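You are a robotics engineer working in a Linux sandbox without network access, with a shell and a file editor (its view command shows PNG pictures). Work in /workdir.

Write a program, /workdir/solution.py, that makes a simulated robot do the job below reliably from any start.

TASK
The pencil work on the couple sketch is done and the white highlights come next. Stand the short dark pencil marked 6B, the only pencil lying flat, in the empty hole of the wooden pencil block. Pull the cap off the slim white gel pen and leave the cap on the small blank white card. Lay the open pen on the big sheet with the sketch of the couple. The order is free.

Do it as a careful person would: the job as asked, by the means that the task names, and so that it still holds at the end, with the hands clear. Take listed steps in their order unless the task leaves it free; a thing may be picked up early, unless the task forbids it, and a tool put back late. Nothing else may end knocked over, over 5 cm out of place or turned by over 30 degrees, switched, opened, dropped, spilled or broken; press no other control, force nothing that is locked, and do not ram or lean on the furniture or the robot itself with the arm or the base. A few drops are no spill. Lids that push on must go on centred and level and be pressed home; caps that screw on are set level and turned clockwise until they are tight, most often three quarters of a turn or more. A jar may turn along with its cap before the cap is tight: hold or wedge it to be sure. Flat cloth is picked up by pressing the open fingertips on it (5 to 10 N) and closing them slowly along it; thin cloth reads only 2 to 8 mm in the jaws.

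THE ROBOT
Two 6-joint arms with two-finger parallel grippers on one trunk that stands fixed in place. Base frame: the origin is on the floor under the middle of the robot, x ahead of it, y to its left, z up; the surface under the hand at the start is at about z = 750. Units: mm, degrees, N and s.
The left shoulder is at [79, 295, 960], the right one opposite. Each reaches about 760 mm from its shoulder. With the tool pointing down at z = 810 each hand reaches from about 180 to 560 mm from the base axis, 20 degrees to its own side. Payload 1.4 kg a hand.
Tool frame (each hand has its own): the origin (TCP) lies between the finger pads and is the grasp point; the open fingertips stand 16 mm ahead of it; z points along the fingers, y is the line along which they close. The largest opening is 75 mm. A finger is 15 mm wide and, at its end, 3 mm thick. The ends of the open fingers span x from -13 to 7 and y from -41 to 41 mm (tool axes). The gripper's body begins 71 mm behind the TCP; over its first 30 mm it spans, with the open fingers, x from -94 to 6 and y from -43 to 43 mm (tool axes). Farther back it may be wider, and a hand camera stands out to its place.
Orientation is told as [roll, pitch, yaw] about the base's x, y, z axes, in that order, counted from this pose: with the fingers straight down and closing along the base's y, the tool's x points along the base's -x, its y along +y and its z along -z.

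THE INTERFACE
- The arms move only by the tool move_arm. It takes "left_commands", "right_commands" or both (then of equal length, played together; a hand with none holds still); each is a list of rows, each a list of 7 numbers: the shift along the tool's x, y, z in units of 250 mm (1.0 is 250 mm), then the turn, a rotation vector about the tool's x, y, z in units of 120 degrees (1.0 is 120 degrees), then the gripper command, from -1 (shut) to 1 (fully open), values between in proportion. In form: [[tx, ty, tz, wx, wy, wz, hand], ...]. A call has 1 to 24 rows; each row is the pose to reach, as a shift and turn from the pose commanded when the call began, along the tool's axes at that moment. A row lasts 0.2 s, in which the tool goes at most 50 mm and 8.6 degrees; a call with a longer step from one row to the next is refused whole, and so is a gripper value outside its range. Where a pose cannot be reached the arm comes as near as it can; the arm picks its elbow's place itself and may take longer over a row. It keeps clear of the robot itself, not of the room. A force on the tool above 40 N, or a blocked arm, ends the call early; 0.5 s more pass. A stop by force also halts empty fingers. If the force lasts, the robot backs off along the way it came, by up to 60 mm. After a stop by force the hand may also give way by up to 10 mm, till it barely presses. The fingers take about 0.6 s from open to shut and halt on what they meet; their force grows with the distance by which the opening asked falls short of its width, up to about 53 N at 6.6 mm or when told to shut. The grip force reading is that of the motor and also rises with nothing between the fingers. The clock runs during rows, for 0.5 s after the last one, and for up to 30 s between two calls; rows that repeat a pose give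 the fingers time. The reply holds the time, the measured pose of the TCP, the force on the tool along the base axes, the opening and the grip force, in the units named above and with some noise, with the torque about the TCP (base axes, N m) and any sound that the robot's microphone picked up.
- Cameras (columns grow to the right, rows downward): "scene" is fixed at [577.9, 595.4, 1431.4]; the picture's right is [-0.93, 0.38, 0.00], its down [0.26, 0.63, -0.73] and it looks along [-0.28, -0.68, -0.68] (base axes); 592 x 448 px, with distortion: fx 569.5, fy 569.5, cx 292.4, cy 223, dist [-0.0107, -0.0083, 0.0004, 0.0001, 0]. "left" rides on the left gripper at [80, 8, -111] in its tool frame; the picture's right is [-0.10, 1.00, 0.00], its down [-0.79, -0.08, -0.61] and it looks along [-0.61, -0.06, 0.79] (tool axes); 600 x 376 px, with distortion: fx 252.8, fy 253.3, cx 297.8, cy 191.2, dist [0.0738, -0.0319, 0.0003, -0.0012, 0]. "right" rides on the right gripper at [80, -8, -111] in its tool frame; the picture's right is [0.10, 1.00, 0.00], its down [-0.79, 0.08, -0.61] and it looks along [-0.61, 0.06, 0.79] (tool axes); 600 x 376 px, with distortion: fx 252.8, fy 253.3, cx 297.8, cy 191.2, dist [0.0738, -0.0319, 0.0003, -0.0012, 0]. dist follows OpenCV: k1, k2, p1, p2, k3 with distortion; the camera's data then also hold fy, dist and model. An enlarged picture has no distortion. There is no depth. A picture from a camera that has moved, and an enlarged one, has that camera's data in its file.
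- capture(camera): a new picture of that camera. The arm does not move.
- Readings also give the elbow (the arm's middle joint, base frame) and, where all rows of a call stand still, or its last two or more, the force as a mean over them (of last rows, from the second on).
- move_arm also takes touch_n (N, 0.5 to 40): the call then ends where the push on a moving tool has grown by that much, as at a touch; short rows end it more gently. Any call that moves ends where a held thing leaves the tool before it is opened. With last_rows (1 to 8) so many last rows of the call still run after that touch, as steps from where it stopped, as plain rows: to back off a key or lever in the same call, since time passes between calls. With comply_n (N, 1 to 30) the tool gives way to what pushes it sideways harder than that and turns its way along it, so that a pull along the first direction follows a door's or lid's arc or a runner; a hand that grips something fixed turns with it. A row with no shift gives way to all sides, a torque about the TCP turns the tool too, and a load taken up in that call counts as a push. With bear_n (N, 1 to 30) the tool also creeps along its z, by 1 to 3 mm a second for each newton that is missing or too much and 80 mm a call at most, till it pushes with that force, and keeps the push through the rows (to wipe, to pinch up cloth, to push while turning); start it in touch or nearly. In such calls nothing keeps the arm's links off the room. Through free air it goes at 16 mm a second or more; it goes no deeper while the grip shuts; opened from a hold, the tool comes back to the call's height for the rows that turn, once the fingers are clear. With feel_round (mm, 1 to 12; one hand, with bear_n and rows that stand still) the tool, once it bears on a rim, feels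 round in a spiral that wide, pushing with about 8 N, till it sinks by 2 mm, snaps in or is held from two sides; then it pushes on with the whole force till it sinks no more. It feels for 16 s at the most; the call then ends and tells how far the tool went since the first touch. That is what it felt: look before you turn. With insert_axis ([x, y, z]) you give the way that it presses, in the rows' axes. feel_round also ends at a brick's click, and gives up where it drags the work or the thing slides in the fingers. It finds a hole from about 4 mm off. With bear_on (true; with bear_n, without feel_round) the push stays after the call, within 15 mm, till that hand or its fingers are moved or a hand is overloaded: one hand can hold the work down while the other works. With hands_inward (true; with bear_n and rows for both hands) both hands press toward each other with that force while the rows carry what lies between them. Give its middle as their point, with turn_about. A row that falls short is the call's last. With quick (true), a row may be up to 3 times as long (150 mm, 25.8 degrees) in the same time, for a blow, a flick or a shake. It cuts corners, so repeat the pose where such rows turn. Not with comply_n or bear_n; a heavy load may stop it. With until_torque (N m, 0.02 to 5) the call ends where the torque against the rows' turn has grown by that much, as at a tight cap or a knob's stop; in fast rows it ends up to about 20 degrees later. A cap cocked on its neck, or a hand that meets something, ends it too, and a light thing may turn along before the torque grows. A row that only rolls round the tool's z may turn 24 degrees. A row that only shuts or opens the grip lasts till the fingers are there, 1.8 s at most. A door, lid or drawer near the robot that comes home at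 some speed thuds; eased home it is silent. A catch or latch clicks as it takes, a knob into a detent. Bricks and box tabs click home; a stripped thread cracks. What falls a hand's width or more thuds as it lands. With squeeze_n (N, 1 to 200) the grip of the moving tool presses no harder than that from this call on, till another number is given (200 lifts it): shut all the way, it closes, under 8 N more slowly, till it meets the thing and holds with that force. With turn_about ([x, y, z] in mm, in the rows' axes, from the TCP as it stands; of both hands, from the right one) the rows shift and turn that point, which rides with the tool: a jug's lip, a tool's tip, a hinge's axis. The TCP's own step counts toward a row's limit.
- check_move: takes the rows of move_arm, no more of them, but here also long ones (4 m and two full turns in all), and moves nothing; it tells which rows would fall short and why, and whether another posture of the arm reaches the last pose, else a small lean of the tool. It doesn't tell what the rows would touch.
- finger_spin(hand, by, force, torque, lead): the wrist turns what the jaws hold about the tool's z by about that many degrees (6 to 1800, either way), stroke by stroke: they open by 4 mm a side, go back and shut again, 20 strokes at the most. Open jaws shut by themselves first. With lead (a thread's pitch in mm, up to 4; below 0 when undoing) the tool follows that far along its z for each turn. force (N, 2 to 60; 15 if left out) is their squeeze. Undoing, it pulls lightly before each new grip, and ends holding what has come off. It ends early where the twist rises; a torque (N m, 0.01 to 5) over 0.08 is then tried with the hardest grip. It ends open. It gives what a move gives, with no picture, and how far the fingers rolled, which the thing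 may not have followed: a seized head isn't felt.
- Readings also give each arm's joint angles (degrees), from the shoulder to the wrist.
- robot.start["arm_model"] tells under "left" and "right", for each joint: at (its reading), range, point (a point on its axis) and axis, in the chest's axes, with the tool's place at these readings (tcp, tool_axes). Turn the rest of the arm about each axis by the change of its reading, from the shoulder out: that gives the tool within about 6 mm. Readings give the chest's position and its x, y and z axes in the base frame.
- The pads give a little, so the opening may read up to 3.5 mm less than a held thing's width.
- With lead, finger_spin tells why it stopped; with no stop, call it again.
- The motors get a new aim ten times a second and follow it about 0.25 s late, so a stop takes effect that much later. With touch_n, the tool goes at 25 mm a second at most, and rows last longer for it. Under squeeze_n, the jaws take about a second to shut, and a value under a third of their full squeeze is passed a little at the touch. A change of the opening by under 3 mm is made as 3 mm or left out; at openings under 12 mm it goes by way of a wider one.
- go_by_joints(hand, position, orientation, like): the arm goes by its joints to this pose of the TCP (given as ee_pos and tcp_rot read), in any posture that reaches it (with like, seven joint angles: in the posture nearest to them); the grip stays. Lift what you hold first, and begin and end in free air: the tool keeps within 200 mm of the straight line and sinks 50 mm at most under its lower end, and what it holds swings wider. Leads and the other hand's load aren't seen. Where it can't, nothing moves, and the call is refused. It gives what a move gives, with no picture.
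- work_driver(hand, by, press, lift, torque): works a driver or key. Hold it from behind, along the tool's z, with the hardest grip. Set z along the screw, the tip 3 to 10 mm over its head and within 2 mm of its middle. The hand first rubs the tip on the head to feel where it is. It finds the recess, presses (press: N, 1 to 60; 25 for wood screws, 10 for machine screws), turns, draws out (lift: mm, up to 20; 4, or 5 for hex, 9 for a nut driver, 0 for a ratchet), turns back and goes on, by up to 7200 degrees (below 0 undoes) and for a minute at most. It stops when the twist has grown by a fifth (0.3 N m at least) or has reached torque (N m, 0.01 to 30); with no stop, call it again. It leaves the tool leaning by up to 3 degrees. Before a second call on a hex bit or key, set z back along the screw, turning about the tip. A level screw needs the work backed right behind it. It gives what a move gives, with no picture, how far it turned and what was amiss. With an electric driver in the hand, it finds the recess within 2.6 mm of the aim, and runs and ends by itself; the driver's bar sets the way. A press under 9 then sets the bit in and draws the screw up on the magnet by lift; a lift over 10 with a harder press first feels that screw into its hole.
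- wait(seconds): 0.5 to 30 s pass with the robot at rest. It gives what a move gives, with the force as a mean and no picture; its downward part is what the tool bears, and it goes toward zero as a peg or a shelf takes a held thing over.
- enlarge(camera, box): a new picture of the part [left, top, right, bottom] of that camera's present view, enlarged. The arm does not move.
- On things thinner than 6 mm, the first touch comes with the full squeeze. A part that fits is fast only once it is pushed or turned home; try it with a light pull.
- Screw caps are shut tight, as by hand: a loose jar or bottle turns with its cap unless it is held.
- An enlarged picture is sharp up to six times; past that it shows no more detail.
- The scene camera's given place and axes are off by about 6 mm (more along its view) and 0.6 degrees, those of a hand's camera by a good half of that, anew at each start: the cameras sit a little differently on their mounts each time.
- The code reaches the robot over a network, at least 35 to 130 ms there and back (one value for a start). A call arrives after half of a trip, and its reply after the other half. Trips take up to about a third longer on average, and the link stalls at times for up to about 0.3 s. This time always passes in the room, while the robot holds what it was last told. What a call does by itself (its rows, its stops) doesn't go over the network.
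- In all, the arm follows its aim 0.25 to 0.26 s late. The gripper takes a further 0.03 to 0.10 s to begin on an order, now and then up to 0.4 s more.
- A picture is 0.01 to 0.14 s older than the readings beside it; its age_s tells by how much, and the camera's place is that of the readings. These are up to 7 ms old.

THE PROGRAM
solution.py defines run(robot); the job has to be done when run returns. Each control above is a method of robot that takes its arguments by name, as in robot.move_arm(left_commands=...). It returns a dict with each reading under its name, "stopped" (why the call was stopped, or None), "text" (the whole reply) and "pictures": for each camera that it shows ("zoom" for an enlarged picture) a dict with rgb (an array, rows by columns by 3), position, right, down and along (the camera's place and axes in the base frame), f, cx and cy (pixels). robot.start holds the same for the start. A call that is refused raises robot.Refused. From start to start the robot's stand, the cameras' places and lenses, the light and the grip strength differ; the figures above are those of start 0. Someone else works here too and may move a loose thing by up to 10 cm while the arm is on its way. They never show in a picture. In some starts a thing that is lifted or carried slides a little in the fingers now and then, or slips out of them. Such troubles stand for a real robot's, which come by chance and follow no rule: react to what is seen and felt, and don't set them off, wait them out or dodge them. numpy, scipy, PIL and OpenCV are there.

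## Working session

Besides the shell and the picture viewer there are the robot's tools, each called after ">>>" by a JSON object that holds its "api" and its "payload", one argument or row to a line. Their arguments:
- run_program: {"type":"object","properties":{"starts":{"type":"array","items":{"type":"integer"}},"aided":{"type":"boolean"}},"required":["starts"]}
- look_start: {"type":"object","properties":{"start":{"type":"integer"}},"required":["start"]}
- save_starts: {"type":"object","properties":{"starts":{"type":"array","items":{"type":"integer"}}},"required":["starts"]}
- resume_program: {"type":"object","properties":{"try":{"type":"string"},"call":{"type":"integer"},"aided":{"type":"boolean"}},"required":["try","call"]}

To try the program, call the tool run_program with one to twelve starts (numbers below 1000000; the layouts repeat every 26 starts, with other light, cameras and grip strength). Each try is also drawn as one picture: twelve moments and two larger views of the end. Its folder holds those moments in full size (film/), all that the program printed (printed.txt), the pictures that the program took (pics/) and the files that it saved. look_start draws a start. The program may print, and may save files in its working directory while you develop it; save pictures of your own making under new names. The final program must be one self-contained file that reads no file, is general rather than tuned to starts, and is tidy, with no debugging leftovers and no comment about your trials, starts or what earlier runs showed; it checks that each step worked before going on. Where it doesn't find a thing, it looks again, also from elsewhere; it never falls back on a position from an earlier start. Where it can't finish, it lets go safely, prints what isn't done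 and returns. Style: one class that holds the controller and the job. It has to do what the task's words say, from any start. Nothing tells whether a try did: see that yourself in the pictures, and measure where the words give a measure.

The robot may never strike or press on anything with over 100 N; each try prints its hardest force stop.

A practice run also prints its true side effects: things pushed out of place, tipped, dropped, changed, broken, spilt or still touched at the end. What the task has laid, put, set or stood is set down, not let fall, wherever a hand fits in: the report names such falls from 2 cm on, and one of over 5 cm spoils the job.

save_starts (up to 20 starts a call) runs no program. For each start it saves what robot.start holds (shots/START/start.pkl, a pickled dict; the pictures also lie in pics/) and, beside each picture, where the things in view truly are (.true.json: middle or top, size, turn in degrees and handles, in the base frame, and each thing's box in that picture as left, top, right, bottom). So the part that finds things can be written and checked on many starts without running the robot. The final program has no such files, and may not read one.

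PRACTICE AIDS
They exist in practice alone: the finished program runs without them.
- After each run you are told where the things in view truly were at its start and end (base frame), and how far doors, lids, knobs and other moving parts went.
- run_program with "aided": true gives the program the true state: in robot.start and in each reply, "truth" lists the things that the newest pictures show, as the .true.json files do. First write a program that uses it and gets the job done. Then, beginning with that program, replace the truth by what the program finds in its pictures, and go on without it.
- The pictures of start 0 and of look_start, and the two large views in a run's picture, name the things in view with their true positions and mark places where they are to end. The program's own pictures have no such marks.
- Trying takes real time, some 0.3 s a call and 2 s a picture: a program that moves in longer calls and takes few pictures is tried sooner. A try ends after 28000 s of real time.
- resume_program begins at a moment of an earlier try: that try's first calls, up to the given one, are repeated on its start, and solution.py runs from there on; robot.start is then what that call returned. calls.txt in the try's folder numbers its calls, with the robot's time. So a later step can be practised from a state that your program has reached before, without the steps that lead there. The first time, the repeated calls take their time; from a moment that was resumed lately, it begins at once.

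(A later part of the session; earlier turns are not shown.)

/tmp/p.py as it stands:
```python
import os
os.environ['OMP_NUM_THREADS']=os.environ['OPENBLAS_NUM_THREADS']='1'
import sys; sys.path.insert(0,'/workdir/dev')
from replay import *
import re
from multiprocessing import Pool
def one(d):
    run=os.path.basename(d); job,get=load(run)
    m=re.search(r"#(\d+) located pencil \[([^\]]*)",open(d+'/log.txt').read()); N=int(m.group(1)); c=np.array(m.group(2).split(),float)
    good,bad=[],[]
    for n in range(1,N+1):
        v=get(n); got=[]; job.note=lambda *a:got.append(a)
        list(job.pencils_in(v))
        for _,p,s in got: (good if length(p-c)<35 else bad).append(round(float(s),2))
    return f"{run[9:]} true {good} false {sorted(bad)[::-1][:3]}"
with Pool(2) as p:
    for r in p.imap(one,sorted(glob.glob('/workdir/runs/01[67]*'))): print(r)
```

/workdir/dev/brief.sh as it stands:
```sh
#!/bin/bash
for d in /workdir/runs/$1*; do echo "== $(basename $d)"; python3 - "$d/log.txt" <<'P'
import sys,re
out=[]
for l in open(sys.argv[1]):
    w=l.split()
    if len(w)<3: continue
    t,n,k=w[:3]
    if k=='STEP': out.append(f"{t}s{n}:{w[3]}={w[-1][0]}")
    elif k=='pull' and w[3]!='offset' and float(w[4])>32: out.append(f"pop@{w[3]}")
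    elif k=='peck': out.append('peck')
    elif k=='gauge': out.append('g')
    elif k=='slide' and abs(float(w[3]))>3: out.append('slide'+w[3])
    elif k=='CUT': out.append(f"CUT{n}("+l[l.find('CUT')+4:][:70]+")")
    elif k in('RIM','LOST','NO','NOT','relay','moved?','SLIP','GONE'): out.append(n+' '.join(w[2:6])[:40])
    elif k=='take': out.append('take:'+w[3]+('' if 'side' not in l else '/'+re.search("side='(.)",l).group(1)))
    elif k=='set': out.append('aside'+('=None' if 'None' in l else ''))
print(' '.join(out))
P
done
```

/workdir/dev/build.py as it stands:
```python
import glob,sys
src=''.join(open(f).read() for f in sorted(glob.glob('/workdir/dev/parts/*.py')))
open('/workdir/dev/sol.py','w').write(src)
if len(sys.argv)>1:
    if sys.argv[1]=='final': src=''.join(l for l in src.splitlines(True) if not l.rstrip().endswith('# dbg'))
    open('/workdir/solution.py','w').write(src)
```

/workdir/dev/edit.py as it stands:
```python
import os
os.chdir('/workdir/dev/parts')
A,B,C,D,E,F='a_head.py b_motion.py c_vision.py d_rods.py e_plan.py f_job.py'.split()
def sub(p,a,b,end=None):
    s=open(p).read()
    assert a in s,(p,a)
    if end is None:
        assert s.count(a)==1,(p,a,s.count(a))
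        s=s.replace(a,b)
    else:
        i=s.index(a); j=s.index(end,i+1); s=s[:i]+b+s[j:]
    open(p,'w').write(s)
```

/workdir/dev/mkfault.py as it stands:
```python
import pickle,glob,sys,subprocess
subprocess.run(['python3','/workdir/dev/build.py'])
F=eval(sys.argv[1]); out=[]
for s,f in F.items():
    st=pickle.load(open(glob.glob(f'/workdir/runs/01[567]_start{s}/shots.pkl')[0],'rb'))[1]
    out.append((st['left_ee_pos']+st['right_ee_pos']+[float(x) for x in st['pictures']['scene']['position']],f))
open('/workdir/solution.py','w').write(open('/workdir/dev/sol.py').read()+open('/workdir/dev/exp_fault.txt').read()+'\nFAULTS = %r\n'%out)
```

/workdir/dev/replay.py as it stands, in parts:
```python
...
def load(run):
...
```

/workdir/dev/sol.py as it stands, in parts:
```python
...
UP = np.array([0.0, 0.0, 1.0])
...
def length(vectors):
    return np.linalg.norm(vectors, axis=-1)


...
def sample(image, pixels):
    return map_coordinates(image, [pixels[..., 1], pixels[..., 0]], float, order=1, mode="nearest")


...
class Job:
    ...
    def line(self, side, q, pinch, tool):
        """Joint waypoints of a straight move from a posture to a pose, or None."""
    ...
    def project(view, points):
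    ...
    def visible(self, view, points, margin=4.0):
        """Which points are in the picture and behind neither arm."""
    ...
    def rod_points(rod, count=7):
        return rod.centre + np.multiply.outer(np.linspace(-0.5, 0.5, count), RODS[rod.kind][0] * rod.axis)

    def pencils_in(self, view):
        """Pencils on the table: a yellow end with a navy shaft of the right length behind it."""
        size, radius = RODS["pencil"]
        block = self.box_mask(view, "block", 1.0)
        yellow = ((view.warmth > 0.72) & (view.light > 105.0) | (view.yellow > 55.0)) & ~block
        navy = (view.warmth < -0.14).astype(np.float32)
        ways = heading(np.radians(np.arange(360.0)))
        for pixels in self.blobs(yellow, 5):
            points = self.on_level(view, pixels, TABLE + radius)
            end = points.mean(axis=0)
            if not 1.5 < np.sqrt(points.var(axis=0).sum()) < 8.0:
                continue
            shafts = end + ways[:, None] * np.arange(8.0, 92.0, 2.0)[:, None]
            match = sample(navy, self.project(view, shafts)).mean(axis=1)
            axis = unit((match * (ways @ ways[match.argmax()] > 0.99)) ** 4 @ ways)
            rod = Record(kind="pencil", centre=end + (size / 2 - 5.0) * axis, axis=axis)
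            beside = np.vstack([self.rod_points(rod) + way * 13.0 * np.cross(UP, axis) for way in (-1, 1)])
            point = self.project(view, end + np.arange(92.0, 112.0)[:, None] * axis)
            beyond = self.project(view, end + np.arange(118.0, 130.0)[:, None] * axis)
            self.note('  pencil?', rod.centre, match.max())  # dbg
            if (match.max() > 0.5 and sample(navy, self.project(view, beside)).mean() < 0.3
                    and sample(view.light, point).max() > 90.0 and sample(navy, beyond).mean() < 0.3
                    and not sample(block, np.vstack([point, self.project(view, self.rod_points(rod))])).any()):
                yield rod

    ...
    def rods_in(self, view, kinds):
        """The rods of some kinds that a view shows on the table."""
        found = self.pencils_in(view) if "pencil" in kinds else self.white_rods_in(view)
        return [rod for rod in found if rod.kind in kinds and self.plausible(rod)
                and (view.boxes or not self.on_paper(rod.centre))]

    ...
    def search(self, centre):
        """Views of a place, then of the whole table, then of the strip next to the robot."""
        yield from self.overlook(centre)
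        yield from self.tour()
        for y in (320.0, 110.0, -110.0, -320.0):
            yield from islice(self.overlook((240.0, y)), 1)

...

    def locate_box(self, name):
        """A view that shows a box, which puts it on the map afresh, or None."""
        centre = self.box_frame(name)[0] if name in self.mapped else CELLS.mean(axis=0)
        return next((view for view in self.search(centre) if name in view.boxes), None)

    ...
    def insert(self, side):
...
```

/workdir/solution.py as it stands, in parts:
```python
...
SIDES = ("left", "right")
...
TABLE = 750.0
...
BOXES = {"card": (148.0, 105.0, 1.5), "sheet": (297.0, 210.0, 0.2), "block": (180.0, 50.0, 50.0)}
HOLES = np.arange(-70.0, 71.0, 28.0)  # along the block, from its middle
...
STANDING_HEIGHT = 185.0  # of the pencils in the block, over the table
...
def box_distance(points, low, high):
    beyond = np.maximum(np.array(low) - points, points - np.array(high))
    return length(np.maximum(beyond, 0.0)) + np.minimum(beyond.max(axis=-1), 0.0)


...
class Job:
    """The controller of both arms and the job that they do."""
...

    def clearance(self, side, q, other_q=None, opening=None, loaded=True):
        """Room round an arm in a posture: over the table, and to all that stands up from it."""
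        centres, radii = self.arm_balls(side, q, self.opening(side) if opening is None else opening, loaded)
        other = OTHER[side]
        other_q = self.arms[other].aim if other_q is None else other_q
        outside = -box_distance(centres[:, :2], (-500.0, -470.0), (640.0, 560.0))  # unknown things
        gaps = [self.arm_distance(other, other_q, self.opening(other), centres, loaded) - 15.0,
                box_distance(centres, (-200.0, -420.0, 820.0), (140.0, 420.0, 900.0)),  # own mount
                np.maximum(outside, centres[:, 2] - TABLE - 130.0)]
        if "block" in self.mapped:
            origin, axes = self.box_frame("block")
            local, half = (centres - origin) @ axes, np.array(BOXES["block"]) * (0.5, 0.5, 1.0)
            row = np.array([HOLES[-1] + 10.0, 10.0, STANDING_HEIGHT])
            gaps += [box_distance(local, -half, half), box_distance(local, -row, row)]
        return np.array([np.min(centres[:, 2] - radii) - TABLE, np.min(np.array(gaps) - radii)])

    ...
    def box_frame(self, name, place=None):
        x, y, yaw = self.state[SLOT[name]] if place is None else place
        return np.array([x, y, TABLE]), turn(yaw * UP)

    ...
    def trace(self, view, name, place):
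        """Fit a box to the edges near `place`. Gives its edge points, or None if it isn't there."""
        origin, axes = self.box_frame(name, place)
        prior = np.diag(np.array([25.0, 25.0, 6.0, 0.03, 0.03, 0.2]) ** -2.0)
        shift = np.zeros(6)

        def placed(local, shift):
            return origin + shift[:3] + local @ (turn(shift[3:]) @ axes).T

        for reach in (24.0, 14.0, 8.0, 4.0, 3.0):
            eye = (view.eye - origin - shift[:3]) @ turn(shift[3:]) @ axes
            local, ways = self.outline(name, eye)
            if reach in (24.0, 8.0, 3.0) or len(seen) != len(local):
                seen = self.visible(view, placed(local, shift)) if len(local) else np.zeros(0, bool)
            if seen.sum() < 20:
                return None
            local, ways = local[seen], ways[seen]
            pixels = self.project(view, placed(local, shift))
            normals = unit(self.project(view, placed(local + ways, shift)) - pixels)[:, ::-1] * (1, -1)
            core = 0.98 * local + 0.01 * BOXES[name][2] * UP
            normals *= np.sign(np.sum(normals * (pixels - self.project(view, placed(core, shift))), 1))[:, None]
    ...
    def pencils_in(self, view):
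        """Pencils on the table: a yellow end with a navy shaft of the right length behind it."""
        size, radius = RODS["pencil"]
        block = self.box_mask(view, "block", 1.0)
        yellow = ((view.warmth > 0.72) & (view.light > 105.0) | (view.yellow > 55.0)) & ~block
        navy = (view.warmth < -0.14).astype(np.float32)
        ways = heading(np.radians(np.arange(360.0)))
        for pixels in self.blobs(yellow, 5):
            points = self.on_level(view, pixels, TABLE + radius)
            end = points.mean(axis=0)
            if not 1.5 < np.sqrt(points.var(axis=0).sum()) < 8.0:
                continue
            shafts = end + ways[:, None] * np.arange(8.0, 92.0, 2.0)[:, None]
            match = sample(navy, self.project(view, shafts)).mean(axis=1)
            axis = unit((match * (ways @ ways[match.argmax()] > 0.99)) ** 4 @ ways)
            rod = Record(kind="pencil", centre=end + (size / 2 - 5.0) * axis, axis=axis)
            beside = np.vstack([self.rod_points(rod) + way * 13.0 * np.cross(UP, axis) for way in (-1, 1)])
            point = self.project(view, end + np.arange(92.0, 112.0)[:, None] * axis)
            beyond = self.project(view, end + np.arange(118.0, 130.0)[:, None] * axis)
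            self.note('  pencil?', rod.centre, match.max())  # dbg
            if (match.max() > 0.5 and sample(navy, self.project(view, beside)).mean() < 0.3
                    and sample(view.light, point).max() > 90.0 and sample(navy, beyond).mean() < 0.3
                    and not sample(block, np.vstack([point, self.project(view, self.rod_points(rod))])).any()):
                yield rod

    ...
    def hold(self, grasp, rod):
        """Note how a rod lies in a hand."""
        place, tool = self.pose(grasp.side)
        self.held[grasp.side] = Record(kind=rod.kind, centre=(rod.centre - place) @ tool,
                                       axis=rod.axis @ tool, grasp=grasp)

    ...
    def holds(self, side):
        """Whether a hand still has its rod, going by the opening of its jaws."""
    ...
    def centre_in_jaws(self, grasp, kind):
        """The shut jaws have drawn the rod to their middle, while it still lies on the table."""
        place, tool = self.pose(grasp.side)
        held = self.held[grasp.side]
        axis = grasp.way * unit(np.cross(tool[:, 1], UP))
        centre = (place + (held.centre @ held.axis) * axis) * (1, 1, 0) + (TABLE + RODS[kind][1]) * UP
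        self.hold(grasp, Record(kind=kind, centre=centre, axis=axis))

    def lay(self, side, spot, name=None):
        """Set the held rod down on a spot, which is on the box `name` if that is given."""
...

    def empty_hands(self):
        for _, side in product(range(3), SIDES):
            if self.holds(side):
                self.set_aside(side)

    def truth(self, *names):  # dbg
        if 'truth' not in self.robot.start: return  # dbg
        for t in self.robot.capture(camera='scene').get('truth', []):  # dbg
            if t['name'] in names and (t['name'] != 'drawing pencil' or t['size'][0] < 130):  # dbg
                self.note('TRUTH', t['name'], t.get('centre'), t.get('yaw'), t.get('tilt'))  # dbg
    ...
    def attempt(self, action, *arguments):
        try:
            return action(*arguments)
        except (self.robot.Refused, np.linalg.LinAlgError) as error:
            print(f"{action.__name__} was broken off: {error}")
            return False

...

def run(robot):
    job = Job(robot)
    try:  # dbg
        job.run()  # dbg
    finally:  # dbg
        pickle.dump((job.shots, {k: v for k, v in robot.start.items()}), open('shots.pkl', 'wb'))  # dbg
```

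```bash
cd /workdir/dev && cat > /tmp/e.py <<'EOF'
import sys; sys.path.insert(0,'/workdir/dev')
from edit import *
sub(D,'''            point = self.project(view, end + np.arange(92.0''','''            unlettered, point, beyond = (self.project(view, end + np.arange(*span)[:, None] * axis)
                                         for span in ((50, 88), (92, 112), (118, 130)))
            if (match.max() > 0.4 and sample(navy, unlettered).mean() > 0.6
                    and sample(navy, self.project(view, beside)).mean() < 0.3
''','''                    and sample(view.light, point)''')
EOF
python3 /tmp/e.py && python3 build.py dev && python3 - <<'EOF'
s=open('/tmp/p.py').read()
s=s.replace("""        list(job.pencils_in(v))
        for _,p,s in got: (good if length(p-c)<35 else bad).append(round(float(s),2))""","""        for r in job.rods_in(v,['pencil']): (good if length(r.centre-c)<35 else bad).append(n)""")
open('/tmp/p.py','w').write(s)
EOF
python3 /tmp/p.py; sed -i 's/def locate_box(self, name):/def see_block(self, side):/; s/Job.locate_box(self, name)/Job.see_block(self, side)/' exp_fault.txt; python3 mkfault.py "{115:('box','block',(20,60,0.1)),122:('box','block',(-40,-60,-0.1)),121:('shove','pencil',(80,10),20),123:('slide',-8,-6)}"
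```

```text
108 true [1, 2, 7, 8, 11] false []
109 true [1, 3, 4, 6, 7, 10] false []
110 true [4, 5, 6, 9] false [9, 2]
111 true [1, 2, 3, 4, 7, 8, 11] false []
112 true [1, 2, 3, 4, 6, 7, 10] false [1]
113 true [1, 2, 3, 5, 6, 7, 9] false []
114 true [1, 2, 3, 4, 7, 8, 11] false [1, 1]
115 true [1, 2, 3, 4, 5, 7, 8, 11] false [1, 1]
116 true [1, 2, 4, 5, 6, 8] false [8]
117 true [7, 8, 11] false []
118 true [1, 2, 3, 4, 6, 7, 10] false []
119 true [1, 2, 3, 7, 8, 11] false []
120 true [1, 3, 6, 7, 10] false [10]
121 true [1, 2, 5, 6, 9] false []
122 true [1, 2, 3, 4, 6, 7, 9] false [4]
123 true [1, 2, 3, 6, 7, 10] false [1, 1, 1]
124 true [1, 2, 3, 5, 6, 9, 10] false [1]
125 true [1, 3, 4, 7, 8, 11] false [1]
126 true [1, 2, 3, 4, 7, 8, 11] false []
127 true [1, 2, 3, 4, 6, 7, 9] false [9, 9, 1]
128 true [1, 2, 3, 4, 5, 7, 8, 11] false []
129 true [1, 2, 3, 4, 6, 7, 10] false [1]
5003 true [1, 3, 4, 6, 7, 10] false [2]
77001 true [1, 2, 3, 4, 7, 8, 11] false []
```

>>> {"api": "run_program", "payload": {
  "starts": [115,122,121,123],
  "aided": true
}}

```text
start 115: the program ran to its end; ended at 212 s after 168 calls; force stops 0; side effects: none; picture: runs/020_start115/film.png
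truly, at the start (base frame, mm): drawing pencil middle [330.0, -50.0, 753.0], turned 0.0 degrees; hole 4 of the pencil block top [424.0, -200.0, 758.0], turned 0.0 degrees; gel pen middle [350.0, 100.0, 755.0], turned -90.0 degrees; sketch sheet middle [625.0, 8.0, 750.0], its own corners [[476.0, 112.0, 750.0], [477.0, -98.0, 750.0], [774.0, -97.0, 750.0], [773.0, 113.0, 750.0]], 100% lying open; drawing pencil middle [340.0, -200.0, 845.0], turned 11.0 degrees; drawing pencil middle [368.0, -200.0, 836.0], turned -7.0 degrees; drawing pencil middle [396.0, -200.0, 839.0], turned -12.0 degrees; drawing pencil middle [452.0, -200.0, 845.0], turned -1.0 degrees; pen cap middle [350.0, 43.0, 757.0], turned -90.0 degrees; drawing pencil middle [480.0, -200.0, 836.0], turned -1.0 degrees; pencil block middle [410.0, -200.0, 775.0], turned 0.0 degrees; small mount board middle [390.0, 280.0, 751.0], turned -90.0 degrees; block eraser middle [550.0, -275.0, 756.0], turned 10.0 degrees; blending brush middle [645.0, 165.0, 754.0], turned -179.0 degrees; blending stump middle [661.0, 154.0, 755.0], turned 180.0 degrees; battery eraser middle [583.0, -344.0, 759.0], turned -6.0 degrees
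truly, at the end (base frame, mm): drawing pencil middle [425.0, -199.0, 816.0], turned -10.0 degrees; hole 4 of the pencil block top [424.0, -200.0, 758.0], turned 0.0 degrees; gel pen middle [587.0, 8.0, 755.0], turned -62.0 degrees; sketch sheet middle [625.0, 8.0, 750.0], its own corners [[476.0, 112.0, 750.0], [477.0, -98.0, 750.0], [774.0, -97.0, 750.0], [773.0, 113.0, 750.0]], 100% lying open; drawing pencil middle [340.0, -200.0, 845.0], turned 5.0 degrees; drawing pencil middle [368.0, -200.0, 836.0], turned 8.0 degrees; drawing pencil middle [396.0, -200.0, 839.0], turned 12.0 degrees; drawing pencil middle [453.0, -200.0, 845.0], turned 9.0 degrees; pen cap middle [388.0, 279.0, 759.0], turned -88.0 degrees; small mount board middle [390.0, 280.0, 751.0], turned -90.0 degrees; drawing pencil middle [481.0, -200.0, 836.0], turned 0.0 degrees; pencil block middle [410.0, -200.0, 775.0], turned 0.0 degrees; block eraser middle [550.0, -275.0, 756.0], turned 10.0 degrees; battery eraser middle [583.0, -344.0, 759.0], turned -6.0 degrees; eraser button middle [604.0, -347.0, 769.0], slid to -0.0 (shut 0.0, open 2.0); sandpaper lead pointer middle [590.0, -425.0, 754.0], turned 3.0 degrees
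truly, parts that move: eraser button slides from 0 (shut) to 2 (open) mm: -0 at the start, -0 to -0 on the way, -0 at the end; eraser nib turns from 0 (shut) to 360 (open) degrees: -0 at the start, -0 to -0 on the way, -0 at the end

start 122: the program ran to its end; ended at 209 s after 146 calls; force stops 0; side effects: none; picture: runs/020_start122/film.png
truly, at the start (base frame, mm): drawing pencil middle [330.0, -50.0, 753.0], turned 0.0 degrees; hole 4 of the pencil block top [424.0, -200.0, 758.0], turned 0.0 degrees; gel pen middle [350.0, 100.0, 755.0], turned -90.0 degrees; sketch sheet middle [625.0, 8.0, 750.0], its own corners [[476.0, 113.0, 750.0], [477.0, -97.0, 750.0], [774.0, -97.0, 750.0], [773.0, 113.0, 750.0]], 100% lying open; drawing pencil middle [340.0, -200.0, 845.0], turned 11.0 degrees; drawing pencil middle [368.0, -200.0, 836.0], turned -7.0 degrees; drawing pencil middle [396.0, -200.0, 839.0], turned -12.0 degrees; drawing pencil middle [452.0, -200.0, 845.0], turned -1.0 degrees; pen cap middle [350.0, 43.0, 757.0], turned -90.0 degrees; drawing pencil middle [480.0, -200.0, 836.0], turned -1.0 degrees; pencil block middle [410.0, -200.0, 775.0], turned 0.0 degrees; small mount board middle [390.0, 280.0, 751.0], turned -90.0 degrees; block eraser middle [550.0, -275.0, 756.0], turned 10.0 degrees; blending brush middle [645.0, 165.0, 754.0], turned -179.0 degrees; blending stump middle [661.0, 154.0, 755.0], turned 180.0 degrees; battery eraser middle [584.0, -344.0, 759.0], turned -6.0 degrees
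truly, at the end (base frame, mm): drawing pencil middle [424.0, -199.0, 816.0], turned 108.0 degrees; hole 4 of the pencil block top [425.0, -200.0, 758.0], turned 0.0 degrees; gel pen middle [581.0, 9.0, 755.0], turned -69.0 degrees; sketch sheet middle [622.0, 10.0, 750.0], its own corners [[472.0, 113.0, 750.0], [474.0, -97.0, 750.0], [771.0, -94.0, 750.0], [769.0, 116.0, 750.0]], 100% lying open; drawing pencil middle [341.0, -200.0, 845.0], turned 14.0 degrees; drawing pencil middle [369.0, -200.0, 836.0], turned -4.0 degrees; drawing pencil middle [397.0, -200.0, 839.0], turned 1.0 degrees; pen cap middle [384.0, 278.0, 759.0], turned -94.0 degrees; drawing pencil middle [453.0, -200.0, 845.0], turned 3.0 degrees; small mount board middle [390.0, 280.0, 751.0], turned -90.0 degrees; drawing pencil middle [481.0, -200.0, 836.0], turned 2.0 degrees; pencil block middle [411.0, -200.0, 775.0], turned 0.0 degrees; block eraser middle [550.0, -275.0, 756.0], turned 10.0 degrees; battery eraser middle [584.0, -344.0, 759.0], turned -6.0 degrees; eraser button middle [604.0, -346.0, 769.0], slid to -0.0 (shut 0.0, open 2.0); sandpaper lead pointer middle [590.0, -425.0, 754.0], turned 3.0 degrees
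truly, parts that move: eraser button slides from 0 (shut) to 2 (open) mm: -0 at the start, -0 to -0 on the way, -0 at the end; eraser nib turns from 0 (shut) to 360 (open) degrees: -0 at the start, -0 to -0 on the way, -0 at the end

start 121: the program ran to its end; ended at 224 s after 171 calls; force stops 0; side effects: none; picture: runs/020_start121/film.png
truly, at the start (base frame, mm): drawing pencil middle [280.0, 0.0, 753.0], turned 0.0 degrees; hole 4 of the pencil block top [374.0, -150.0, 758.0], turned 0.0 degrees; gel pen middle [300.0, 150.0, 755.0], turned -90.0 degrees; sketch sheet middle [575.0, 58.0, 750.0], its own corners [[426.0, 162.0, 750.0], [427.0, -48.0, 750.0], [724.0, -47.0, 750.0], [723.0, 163.0, 750.0]], 100% lying open; drawing pencil middle [290.0, -150.0, 845.0], turned 11.0 degrees; drawing pencil middle [318.0, -150.0, 836.0], turned -7.0 degrees; drawing pencil middle [346.0, -150.0, 839.0], turned -12.0 degrees; drawing pencil middle [402.0, -150.0, 845.0], turned -1.0 degrees; drawing pencil middle [430.0, -150.0, 836.0], turned -1.0 degrees; pencil block middle [360.0, -150.0, 775.0], turned 0.0 degrees; pen cap middle [300.0, 93.0, 757.0], turned -90.0 degrees; small mount board middle [340.0, 330.0, 751.0], turned -90.0 degrees; block eraser middle [500.0, -225.0, 756.0], turned 10.0 degrees; battery eraser middle [533.0, -294.0, 759.0], turned -6.0 degrees; eraser button middle [554.0, -297.0, 769.0], slid to -0.0 (shut 0.0, open 2.0); blending brush middle [595.0, 215.0, 754.0], turned -179.0 degrees
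truly, at the end (base frame, mm): drawing pencil middle [374.0, -150.0, 816.0], turned 149.0 degrees; hole 4 of the pencil block top [374.0, -150.0, 758.0], turned 0.0 degrees; gel pen middle [577.0, 58.0, 755.0], turned -39.0 degrees; sketch sheet middle [575.0, 58.0, 750.0], its own corners [[426.0, 162.0, 750.0], [427.0, -48.0, 750.0], [724.0, -47.0, 750.0], [723.0, 163.0, 750.0]], 100% lying open; pen cap middle [340.0, 336.0, 759.0], turned -149.0 degrees; small mount board middle [340.0, 330.0, 751.0], turned -90.0 degrees; drawing pencil middle [290.0, -150.0, 845.0], turned -5.0 degrees; drawing pencil middle [318.0, -150.0, 836.0], turned -3.0 degrees; drawing pencil middle [346.0, -150.0, 839.0], turned 5.0 degrees; drawing pencil middle [402.0, -150.0, 845.0], turned 3.0 degrees; drawing pencil middle [430.0, -150.0, 836.0], turned 2.0 degrees; pencil block middle [360.0, -150.0, 775.0], turned 0.0 degrees; battery eraser middle [533.0, -294.0, 759.0], turned -6.0 degrees; block eraser middle [500.0, -225.0, 756.0], turned 10.0 degrees; eraser button middle [554.0, -297.0, 769.0], slid to -0.0 (shut 0.0, open 2.0); sandpaper lead pointer middle [540.0, -375.0, 754.0], turned 3.0 degrees
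truly, parts that move: eraser button slides from 0 (shut) to 2 (open) mm: -0 at the start, -0 to -0 on the way, -0 at the end; eraser nib turns from 0 (shut) to 360 (open) degrees: -0 at the start, -0 to -0 on the way, -0 at the end

start 123: the program ran to its end; ended at 208 s after 197 calls; force stops 0; side effects: none; picture: runs/020_start123/film.png
truly, at the start (base frame, mm): drawing pencil middle [280.0, 0.0, 753.0], turned 0.0 degrees; hole 4 of the pencil block top [374.0, -150.0, 758.0], turned 0.0 degrees; gel pen middle [300.0, 150.0, 755.0], turned -90.0 degrees; sketch sheet middle [575.0, 58.0, 750.0], its own corners [[426.0, 162.0, 750.0], [427.0, -48.0, 750.0], [724.0, -47.0, 750.0], [723.0, 163.0, 750.0]], 100% lying open; drawing pencil middle [290.0, -150.0, 845.0], turned 11.0 degrees; pen cap middle [300.0, 93.0, 757.0], turned -90.0 degrees; drawing pencil middle [318.0, -150.0, 836.0], turned -7.0 degrees; drawing pencil middle [346.0, -150.0, 839.0], turned -12.0 degrees; drawing pencil middle [402.0, -150.0, 845.0], turned -1.0 degrees; drawing pencil middle [430.0, -150.0, 836.0], turned -1.0 degrees; pencil block middle [360.0, -150.0, 775.0], turned 0.0 degrees; small mount board middle [340.0, 330.0, 751.0], turned -90.0 degrees; blending brush middle [595.0, 215.0, 754.0], turned -179.0 degrees; blending stump middle [611.0, 204.0, 755.0], turned 180.0 degrees; block eraser middle [500.0, -225.0, 756.0], turned 10.0 degrees; paper slip middle [622.0, -55.0, 750.0], its own corners [[650.0, -49.0, 750.0], [593.0, -50.0, 750.0], [593.0, -60.0, 750.0], [650.0, -60.0, 750.0]], 100% lying open
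truly, at the end (base frame, mm): drawing pencil middle [375.0, -152.0, 816.0], turned 88.0 degrees; hole 4 of the pencil block top [374.0, -150.0, 758.0], turned 0.0 degrees; gel pen middle [575.0, 58.0, 755.0], turned -44.0 degrees; sketch sheet middle [574.0, 58.0, 750.0], its own corners [[425.0, 162.0, 750.0], [426.0, -48.0, 750.0], [723.0, -46.0, 750.0], [722.0, 164.0, 750.0]], 100% lying open; pen cap middle [337.0, 336.0, 759.0], turned 118.0 degrees; small mount board middle [340.0, 330.0, 751.0], turned -90.0 degrees; drawing pencil middle [290.0, -150.0, 845.0], turned 1.0 degrees; drawing pencil middle [318.0, -150.0, 836.0], turned -4.0 degrees; drawing pencil middle [346.0, -150.0, 839.0], turned -8.0 degrees; drawing pencil middle [402.0, -150.0, 845.0], turned 5.0 degrees; drawing pencil middle [430.0, -150.0, 836.0], turned 6.0 degrees; pencil block middle [360.0, -150.0, 775.0], turned 0.0 degrees; battery eraser middle [533.0, -294.0, 759.0], turned -6.0 degrees; block eraser middle [500.0, -225.0, 756.0], turned 10.0 degrees; eraser button middle [554.0, -297.0, 769.0], slid to -0.0 (shut 0.0, open 2.0); sandpaper lead pointer middle [540.0, -375.0, 754.0], turned 3.0 degrees
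truly, parts that move: eraser button slides from 0 (shut) to 2 (open) mm: -0 at the start, -0 to -0 on the way, -0 at the end; eraser nib turns from 0 (shut) to 360 (open) degrees: -0 at the start, -0 to -0 on the way, -0 at the end
```

```bash
cd /workdir && python3 dev/build.py dev; dev/brief.sh 020 | cut -c1-420; cat > /tmp/q.py <<'EOF'
import sys; sys.path.insert(0,'/workdir/dev')
from replay import *
import re
tiles=[]
for run,ns in [('016_start110',[9,2]),('016_start116',[8]),('017_start120',[10]),('017_start122',[4]),('017_start127',[9,1]),('017_start123',[1]),('016_start114',[1]),('017_start5003',[2]),('017_start121',[5,9]),('016_start117',[7])]:
    job,get=load(run)
    c=np.array(re.search(r"located pencil \[([^\]]*)",open('/workdir/runs/'+run+'/log.txt').read()).group(1).split(),float)
    for n in ns:
        v=get(n)
        for r in job.rods_in(v,['pencil']):
            ok=length(r.centre-c)<35
            pts=r.centre+np.arange(-3,35)[:,None]*r.axis
            li=[sample(v.light,job.project(v,pts+w*9*np.cross(UP,r.axis))).mean().round() for w in(-1,0,1)]
            wa=[sample(v.warmth,job.project(v,pts+w*9*np.cross(UP,r.axis))).mean().round(2) for w in(-1,0,1)]
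            print(run,n,ok,r.centre[:2].round(),'vis',job.visible(v,job.rod_points(r),1.0).sum(),'light',*li,'warm',*wa)
            if not ok:
                im=v.rgb[...,::-1].copy(); p=np.int32(job.project(v,job.rod_points(r,2))); cv2.line(im,tuple(p[0]),tuple(p[1]),(0,0,255),2); tiles.append(cv2.resize(im,(400,250)))
while len(tiles)%4: tiles.append(tiles[0]*0)
cv2.imwrite('/tmp/m.png',np.vstack([np.hstack(tiles[i:i+4]) for i in range(0,len(tiles),4)])[:750])
EOF
python3 /tmp/q.py
```

```text
== 020_start115
take:pencil/r #13SLIP injected ('box', 'block', #16moved? sheet 422.39 345.94 #16moved? block 370.94 3.38 g peck #24RIM [ 1.7 1.2 g g peck 86s#33:stand=T take:capped/l pop@28.00 aside 148s#39:pull=T 164s#41:lay=T take:cap/l 202s#46:leave=T 202s#48:stand=T 202s#48:pull=T 206s#49:lay=T
== 020_start121
take:pencil/l #10SLIP injected ('shove', 'pencil', 64s#13:stand=F take:capped/l CUT#18(stopped in row 3 (right hand): the arm was blocked; the commanded pose) pop@17.00 aside 116s#18:pull=T 134s#21:lay=T take:cap/l 164s#26:leave=T take:pencil/l g peck 211s#41:stand=T 211s#41:pull=T 217s#42:lay=T 220s#44:leave=T
== 020_start122
take:pencil/r #11SLIP injected ('box', 'block', #14moved? block 230.60 2.42 g g peck 90s#27:stand=T take:capped/l pop@14.00 aside 143s#32:pull=T 163s#34:lay=T take:cap/l 198s#39:leave=T 198s#41:stand=T 198s#41:pull=T 203s#42:lay=T
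== 020_start123
take:pencil/l #12SLIP injected ('slide', -8, slide5.33 g g g g peck g g g peck g g peck 86s#54:stand=T take:capped/l pop@17.00 aside 145s#59:pull=T 165s#61:lay=T take:cap/l 199s#66:leave=T 199s#68:stand=T 199s#68:pull=T 203s#70:lay=T
016_start110 9 True [334.  48.] vis 7 light 46.0 32.0 40.0 warm 0.51 -0.63 0.5
016_start110 9 False [ 582. -213.] vis 7 light 97.0 21.0 82.0 warm 0.1 -0.46 0.06
016_start110 2 False [318.  82.] vis 7 light 43.0 21.0 45.0 warm 0.42 -0.62 0.36
016_start116 8 True [339.  47.] vis 7 light 39.0 28.0 34.0 warm 0.53 -0.69 0.51
016_start116 8 False [ 592. -213.] vis 7 light 86.0 14.0 73.0 warm 0.09 -0.52 0.02
017_start120 10 True [321. -54.] vis 7 light 36.0 23.0 34.0 warm 0.48 -0.51 0.46
017_start120 10 False [ 566. -317.] vis 3 light 94.0 33.0 53.0 warm 0.1 -0.47 0.05
017_start122 4 True [333. -44.] vis 6 light 41.0 11.0 31.0 warm 0.35 -0.71 0.51
017_start122 4 False [ 548. -469.] vis 7 light 59.0 36.0 58.0 warm 0.11 -0.36 0.03
017_start127 9 True [335. -52.] vis 7 light 40.0 31.0 40.0 warm 0.51 -0.64 0.47
017_start127 9 False [ 576. -292.] vis 0 light 209.0 19.0 120.0 warm 0.16 -0.51 0.67
017_start127 9 False [ 593. -300.] vis 0 light 251.0 19.0 112.0 warm 0.14 -0.4 0.67
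017_start127 1 True [338. -53.] vis 7 light 43.0 24.0 34.0 warm 0.39 -0.55 0.4
017_start127 1 False [ 580. -320.] vis 7 light 124.0 29.0 67.0 warm 0.02 -0.37 0.08
017_start127 1 False [ 586. -393.] vis 7 light 123.0 33.0 65.0 warm 0.03 -0.51 0.12
017_start123 1 True [284.   4.] vis 6 light 33.0 16.0 27.0 warm 0.46 -0.64 0.48
017_start123 1 False [ 522. -279.] vis 7 light 117.0 49.0 87.0 warm -0.06 -0.37 0.1
017_start123 1 False [ 520. -270.] vis 7 light 143.0 13.0 73.0 warm 0.02 -0.53 0.12
017_start123 1 False [ 513. -326.] vis 7 light 144.0 29.0 56.0 warm -0.03 -0.52 0.22
016_start114 1 True [287.  -1.] vis 6 light 32.0 18.0 24.0 warm 0.52 -0.61 0.54
016_start114 1 False [ 527. -273.] vis 7 light 127.0 14.0 68.0 warm 0.03 -0.45 0.11
016_start114 1 False [ 580. -345.] vis 7 light 73.0 12.0 34.0 warm -0.03 -0.54 0.22
017_start5003 2 False [359. -53.] vis 7 light 39.0 16.0 38.0 warm 0.49 -0.68 0.46
017_start121 5 True [288.   2.] vis 7 light 36.0 16.0 25.0 warm 0.46 -0.53 0.52
017_start121 9 True [285.   2.] vis 7 light 24.0 18.0 27.0 warm 0.64 -0.83 0.61
016_start117 7 True [271.  -1.] vis 7 light 34.0 12.0 24.0 warm 0.42 -0.65 0.44
```

View /tmp/m.png

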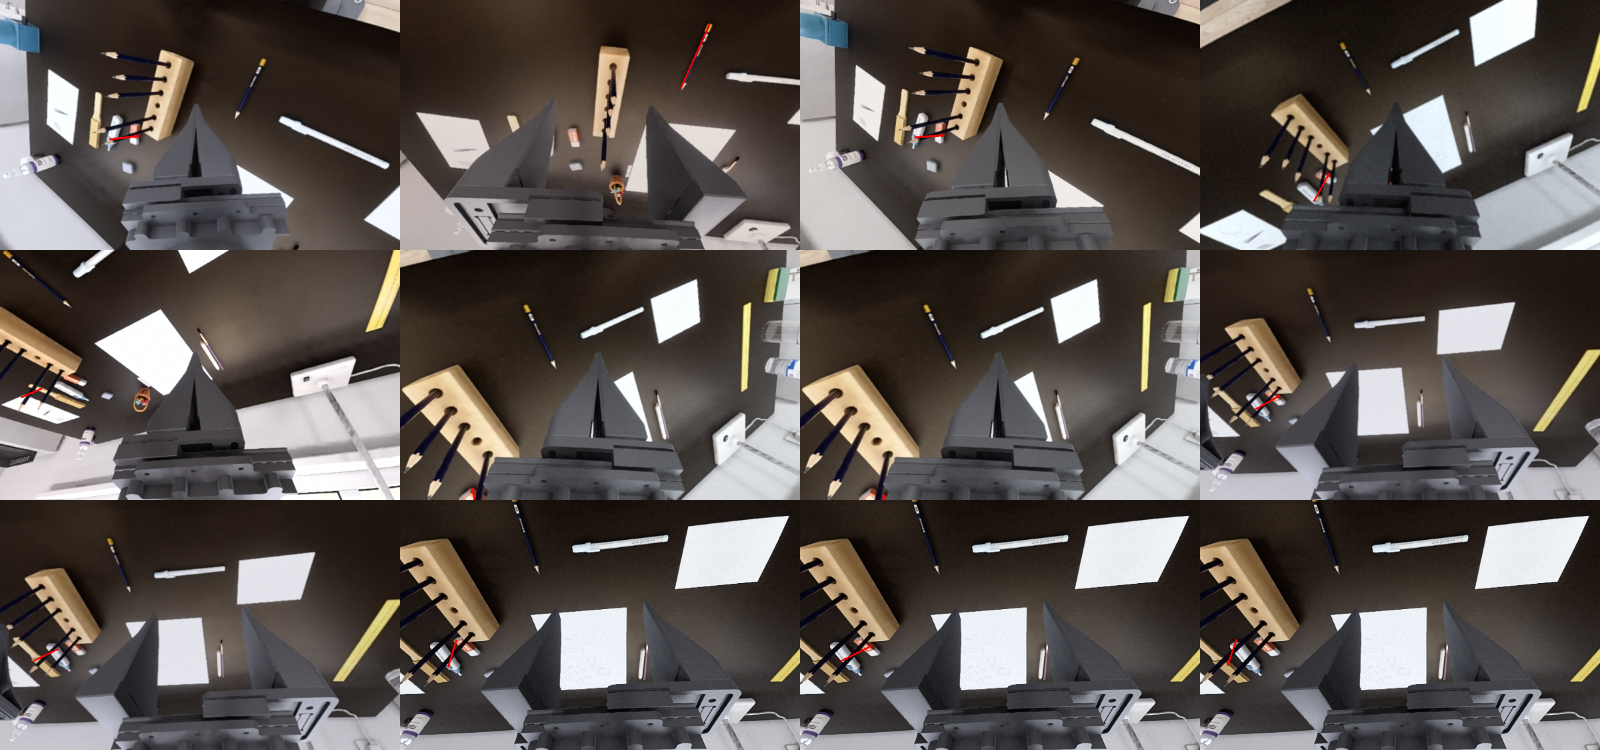

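```bash
cd /workdir/dev && cat > /tmp/e.py <<'EOF'
import sys; sys.path.insert(0,'/workdir/dev')
from edit import *
sub(B,'''                np.maximum(outside, centres[:, 2] - TABLE - 130.0)]
''','''                np.maximum(outside, centres[:, 2] - TABLE - 130.0), self.block_distance(centres)]
''','''        return np.array([np.min(centres[:, 2]''')
sub(B,'''    def clearance(self''','''    def block_distance(self, points):
        """Distance of points from the block and the row of pencils that stand in it."""
        if "block" not in self.mapped:
            return np.full(points.shape[:-1], np.inf)
        origin, axes = self.box_frame("block")
        local, half = (points - origin) @ axes, np.array(BOXES["block"]) * (0.5, 0.5, 1.0)
        row = np.array([HOLES[-1] + 10.0, 10.0, STANDING_HEIGHT])
        return np.minimum(box_distance(local, -half, half), box_distance(local, -row, row))

    def clearance(self''')
sub(D,'''not sample(block, np.vstack([point, self.project(view, self.rod_points(rod))])).any()):''','''self.block_distance(np.linspace(view.eye, self.rod_points(rod), 60)).min() > 0.0):''')
EOF
python3 /tmp/e.py && python3 build.py final && python3 /tmp/p.py; cd ..; wc solution.py; python3 -m pyflakes solution.py 2>&1 | head; awk 'length>120{print FILENAME":"FNR": "length}' solution.py; grep -n "dbg\|note(\|truth\|pickle\|open(" solution.py; python3 - <<'EOF'
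import ast,re,collections
s=open('/workdir/solution.py').read(); t=ast.parse(s)
words=collections.Counter(re.findall(r'\w+',s))
for n in ast.walk(t):
    if isinstance(n,ast.FunctionDef):
        if words[n.name]<2: print('unused def',n.name)
        st={x.id for x in ast.walk(n) if isinstance(x,ast.Name) and isinstance(x.ctx,ast.Store)}|{a.arg for a in n.args.args}
        ld={x.id for x in ast.walk(n) if isinstance(x,ast.Name) and isinstance(x.ctx,ast.Load)}
        if st-ld-{'_'}: print(n.name,st-ld-{'_'})
print([w for w in words if w.isupper() and len(w)>2 and words[w]<2])
print(len(re.findall(r'\n\n\n    def',s)), len(re.findall(r'[^\n]\n    def',s))-s.count('@staticmethod'), len(re.findall(r' \n',s)))
EOF
```

```text
108 true [1, 2, 7, 8, 11] false []
109 true [1, 3, 4, 6, 7, 10] false []
110 true [5, 9] false [2]
111 true [1, 2, 3, 7, 8, 11] false []
112 true [1, 2, 3, 4, 6, 7, 10] false []
113 true [1, 2, 3, 6, 7, 9] false []
114 true [1, 2, 3, 7, 8, 11] false []
115 true [1, 2, 3, 4, 5, 7, 8, 11] false []
116 true [1, 2, 5, 6, 8] false []
117 true [7, 8, 11] false []
118 true [1, 2, 3, 4, 6, 7, 10] false []
119 true [1, 2, 3, 7, 8, 11] false []
120 true [1, 3, 6, 7, 10] false []
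121 true [1, 2, 5, 6, 9] false []
122 true [1, 2, 3, 4, 6, 7, 9] false []
123 true [1, 2, 3, 6, 7, 10] false []
124 true [1, 2, 3, 5, 6, 9, 10] false []
125 true [1, 3, 4, 7, 8, 11] false [1]
126 true [1, 2, 3, 4, 7, 8, 11] false []
127 true [1, 2, 3, 4, 6, 7, 9] false []
128 true [1, 2, 3, 4, 5, 7, 8, 11] false []
129 true [1, 2, 3, 4, 6, 7, 10] false []
5003 true [1, 3, 4, 6, 7, 10] false [2]
77001 true [1, 2, 3, 7, 8, 11] false []
 1607  9931 86665 solution.py
python3.13: No module named pyflakes
run {'job'}
unused def __init__
['MORPH_OPEN', 'MORPH_TOPHAT', 'MORPH_GRADIENT']
0 0 0
```

```bash
cd /workdir/dev && cat > /tmp/e.py <<'EOF'
import sys; sys.path.insert(0,'/workdir/dev')
from edit import *
s=open(F).read()
s=s[:s.index('def run(robot):')]+'''def run(robot):
    job = Job(robot)  # dbg
    try:  # dbg
        return job.run()  # dbg
    finally:  # dbg
        pickle.dump((job.shots, {k: v for k, v in robot.start.items()}), open('shots.pkl', 'wb'))  # dbg
    Job(robot).run()
'''
open(F,'w').write(s)
sub(F,'''    def empty_hands(self):
''','''    def put_back(self, side):
        held = self.held[side]
        place, axis = held.grasp.source
        return self.lay(side, Record(kind=held.kind, centre=place - held.grasp.along * axis, axis=axis))

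    def empty_hands(self):
        """Lay what the hands hold on the bare table, or else back where they took it."""
        for put_down, side in product((self.set_aside, self.set_aside, self.put_back), SIDES):
            if self.holds(side):
                put_down(side)

''','''    def truth(''')
sub(E,'''        self.hold(grasp, Record(kind=kind, centre=centre, axis=axis))
''','''        self.hold(grasp, Record(kind=kind, centre=centre, axis=axis))
        grasp.source = place, axis
''')
sub(F,'(self.robot.Refused, np.linalg.LinAlgError)','(self.robot.Refused, ValueError, IndexError)')
sub(C,'''        shift = np.zeros(6)
''','''        shift, seen = np.zeros(6), np.zeros(0, bool)
''')
sub(C,'reach in (24.0, 8.0, 3.0) or','reach in (8.0, 3.0) or')
EOF
python3 /tmp/e.py && python3 build.py final && cd .. && grep -n "#" solution.py | grep -v -- "-----" | cut -c1-150 && tail -52 solution.py && cd dev && python3 mock.py 25 2 "017_start122,016_start113" "capped pen,block" | cut -c1-200; md5sum ../solution.py
```

```text
22:PINCH = np.array([0.0, 0.0, 11.5])  # where the fingers hold a thing taken off the table
24:STIFFNESS = np.array([80.0, 80.0, 80.0, 10.0, 10.0, 10.0]) * 1e3  # of the joints, N mm a radian
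27:# Pulls on the cap, in N and mm a row. The soft wrists give the hardest ones only as brisk tugs.
31:HOLES = np.arange(-70.0, 71.0, 28.0)  # along the block, from its middle
33:STANDING_HEIGHT = 185.0  # of the pencils in the block, over the table
35:PAINTED = (11.0, 99.0)  # the pencil's navy part, from its yellow end
36:BUTT = 52.5  # from the middle of the pencil's yellow end to its own middle
39:# Spread of an arm's errors: joint zeros, joint sag, base shift, base tilt, camera shift and turn.
43:PLAY = np.concatenate([[0.8, 0.8, 0.8], np.radians([0.3, 0.3, 0.3])])  # anew in each picture
116:        self.mapped = set()  # the boxes whose place in the state is known
117:        self.rods = {}  # where pencil, pen and cap were last seen
118:        self.emptiness = np.zeros(len(HOLES))  # votes for the empty hole
119:        self.bare = np.zeros(len(CELLS), bool)  # the cells of the table on which nothing else lies
121:        self.checked = set()  # the steps seen to be done since anything was last picked up
133:        grey = picture["rgb"][-70:-30, 220:400].reshape(-1, 3).mean(axis=0)  # the gripper's body
361:        outside = -box_distance(centres[:, :2], (-500.0, -470.0), (640.0, 560.0))  # unknown things
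363:                box_distance(centres, (-200.0, -420.0, 820.0), (140.0, 420.0, 900.0)),  # own mount
786:    # The pencil's axis points to its point, the capped pen's to its cap.
860:                ends, widths, _ = self.profile(view, points[widths[parts] > 0.6 * np.sort(widths)[-3]])  # no clip
862:            vague = self.on_paper(ends).any()  # there only its shading shows
1080:    # A grasp names a hand, the place along the rod, the way that the hand faces along it, its lean
1081:    # and its opening. An option is a tuple of grasps made together. Spots are many rods in one record.
                if rod is None or self.box_gap(name, self.rod_points(rod)).max() < -4.0:
                    return rod is not None
                self.take(rod, self.bearers(kind, name))
            elif not self.pass_on(side, name) and self.holds(side):
                self.locate_box(name)
        return False

    # ---------------------------------------------------------------- the whole job

    def put_back(self, side):
        held = self.held[side]
        place, axis = held.grasp.source
        return self.lay(side, Record(kind=held.kind, centre=place - held.grasp.along * axis, axis=axis))

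    def empty_hands(self):
        """Lay what the hands hold on the bare table, or else back where they took it."""
        for put_down, side in product((self.set_aside, self.set_aside, self.put_back), SIDES):
            if self.holds(side):
                put_down(side)

    def attempt(self, action, *arguments):
        try:
            return action(*arguments)
        except (self.robot.Refused, ValueError, IndexError) as error:
            print(f"{action.__name__} was broken off: {error}")
            return False

    def run(self):
        """Do each step that isn't seen to be done, and look at all of them again at the end."""
        steps = {"stand the pencil in the block": (self.stand_pencil,),
                 "pull the cap off the pen": (self.uncap,),
                 "lay the open pen on the sheet": (self.deliver, "pen", "sheet"),
                 "leave the cap on the card": (self.deliver, "cap", "card")}
        self.attempt(self.survey)
        once_done = set()
        for closing, name in product([False] * 5 + [True], steps):
            if name in self.checked or closing and name not in once_done:
                continue
            if self.attempt(*steps[name]):
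                self.checked.add(name)
                once_done.add(name)
            else:
                self.attempt(self.empty_hands)
        for side in SIDES:
            self.attempt(self.park, side)
        for name in steps:
            if name not in self.checked:
                print("Not done:", name)


def run(robot):
    Job(robot).run()
122 capped pen 0 d=[-32. -37.] a=-23 at [310.  65.] pull=36.0 12s held=[] ev=0 [] ''
122 capped pen 1 d=[-96.  -7.] a=-18 at [246.  95.] pull=36.0 11s held=[] ev=0 [] ''
122 block 0 d=[-32. -37.] a=-23 at [ 383. -229.] pull=36.0 11s held=[] ev=0 [] ''
122 block 1 d=[-96.  -7.] a=-18 at [ 319. -199.] pull=36.0 11s held=[] ev=0 [] ''
113 capped pen 0 d=[-32. -37.] a=-23 at [315. 157.] pull=36.0 10s held=[] ev=0 [] ''
113 capped pen 1 d=[-96.  -7.] a=-18 at [251. 186.] pull=36.0 14s held=[] ev=1 ['set aside right None'] ''
113 block 0 d=[-32. -37.] a=-23 at [ 380. -136.] pull=36.0 10s held=[] ev=0 [] ''
113 block 1 d=[-96.  -7.] a=-18 at [ 316. -106.] pull=36.0 11s held=[] ev=0 [] ''
6a41cee40b085d29271be90df99d2aee  ../solution.py
```

```bash
cd /workdir && md5sum solution.py && grep -c dbg solution.py; cp solution.py dev/final_1.py
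```

```text
6a41cee40b085d29271be90df99d2aee  solution.py
0
```

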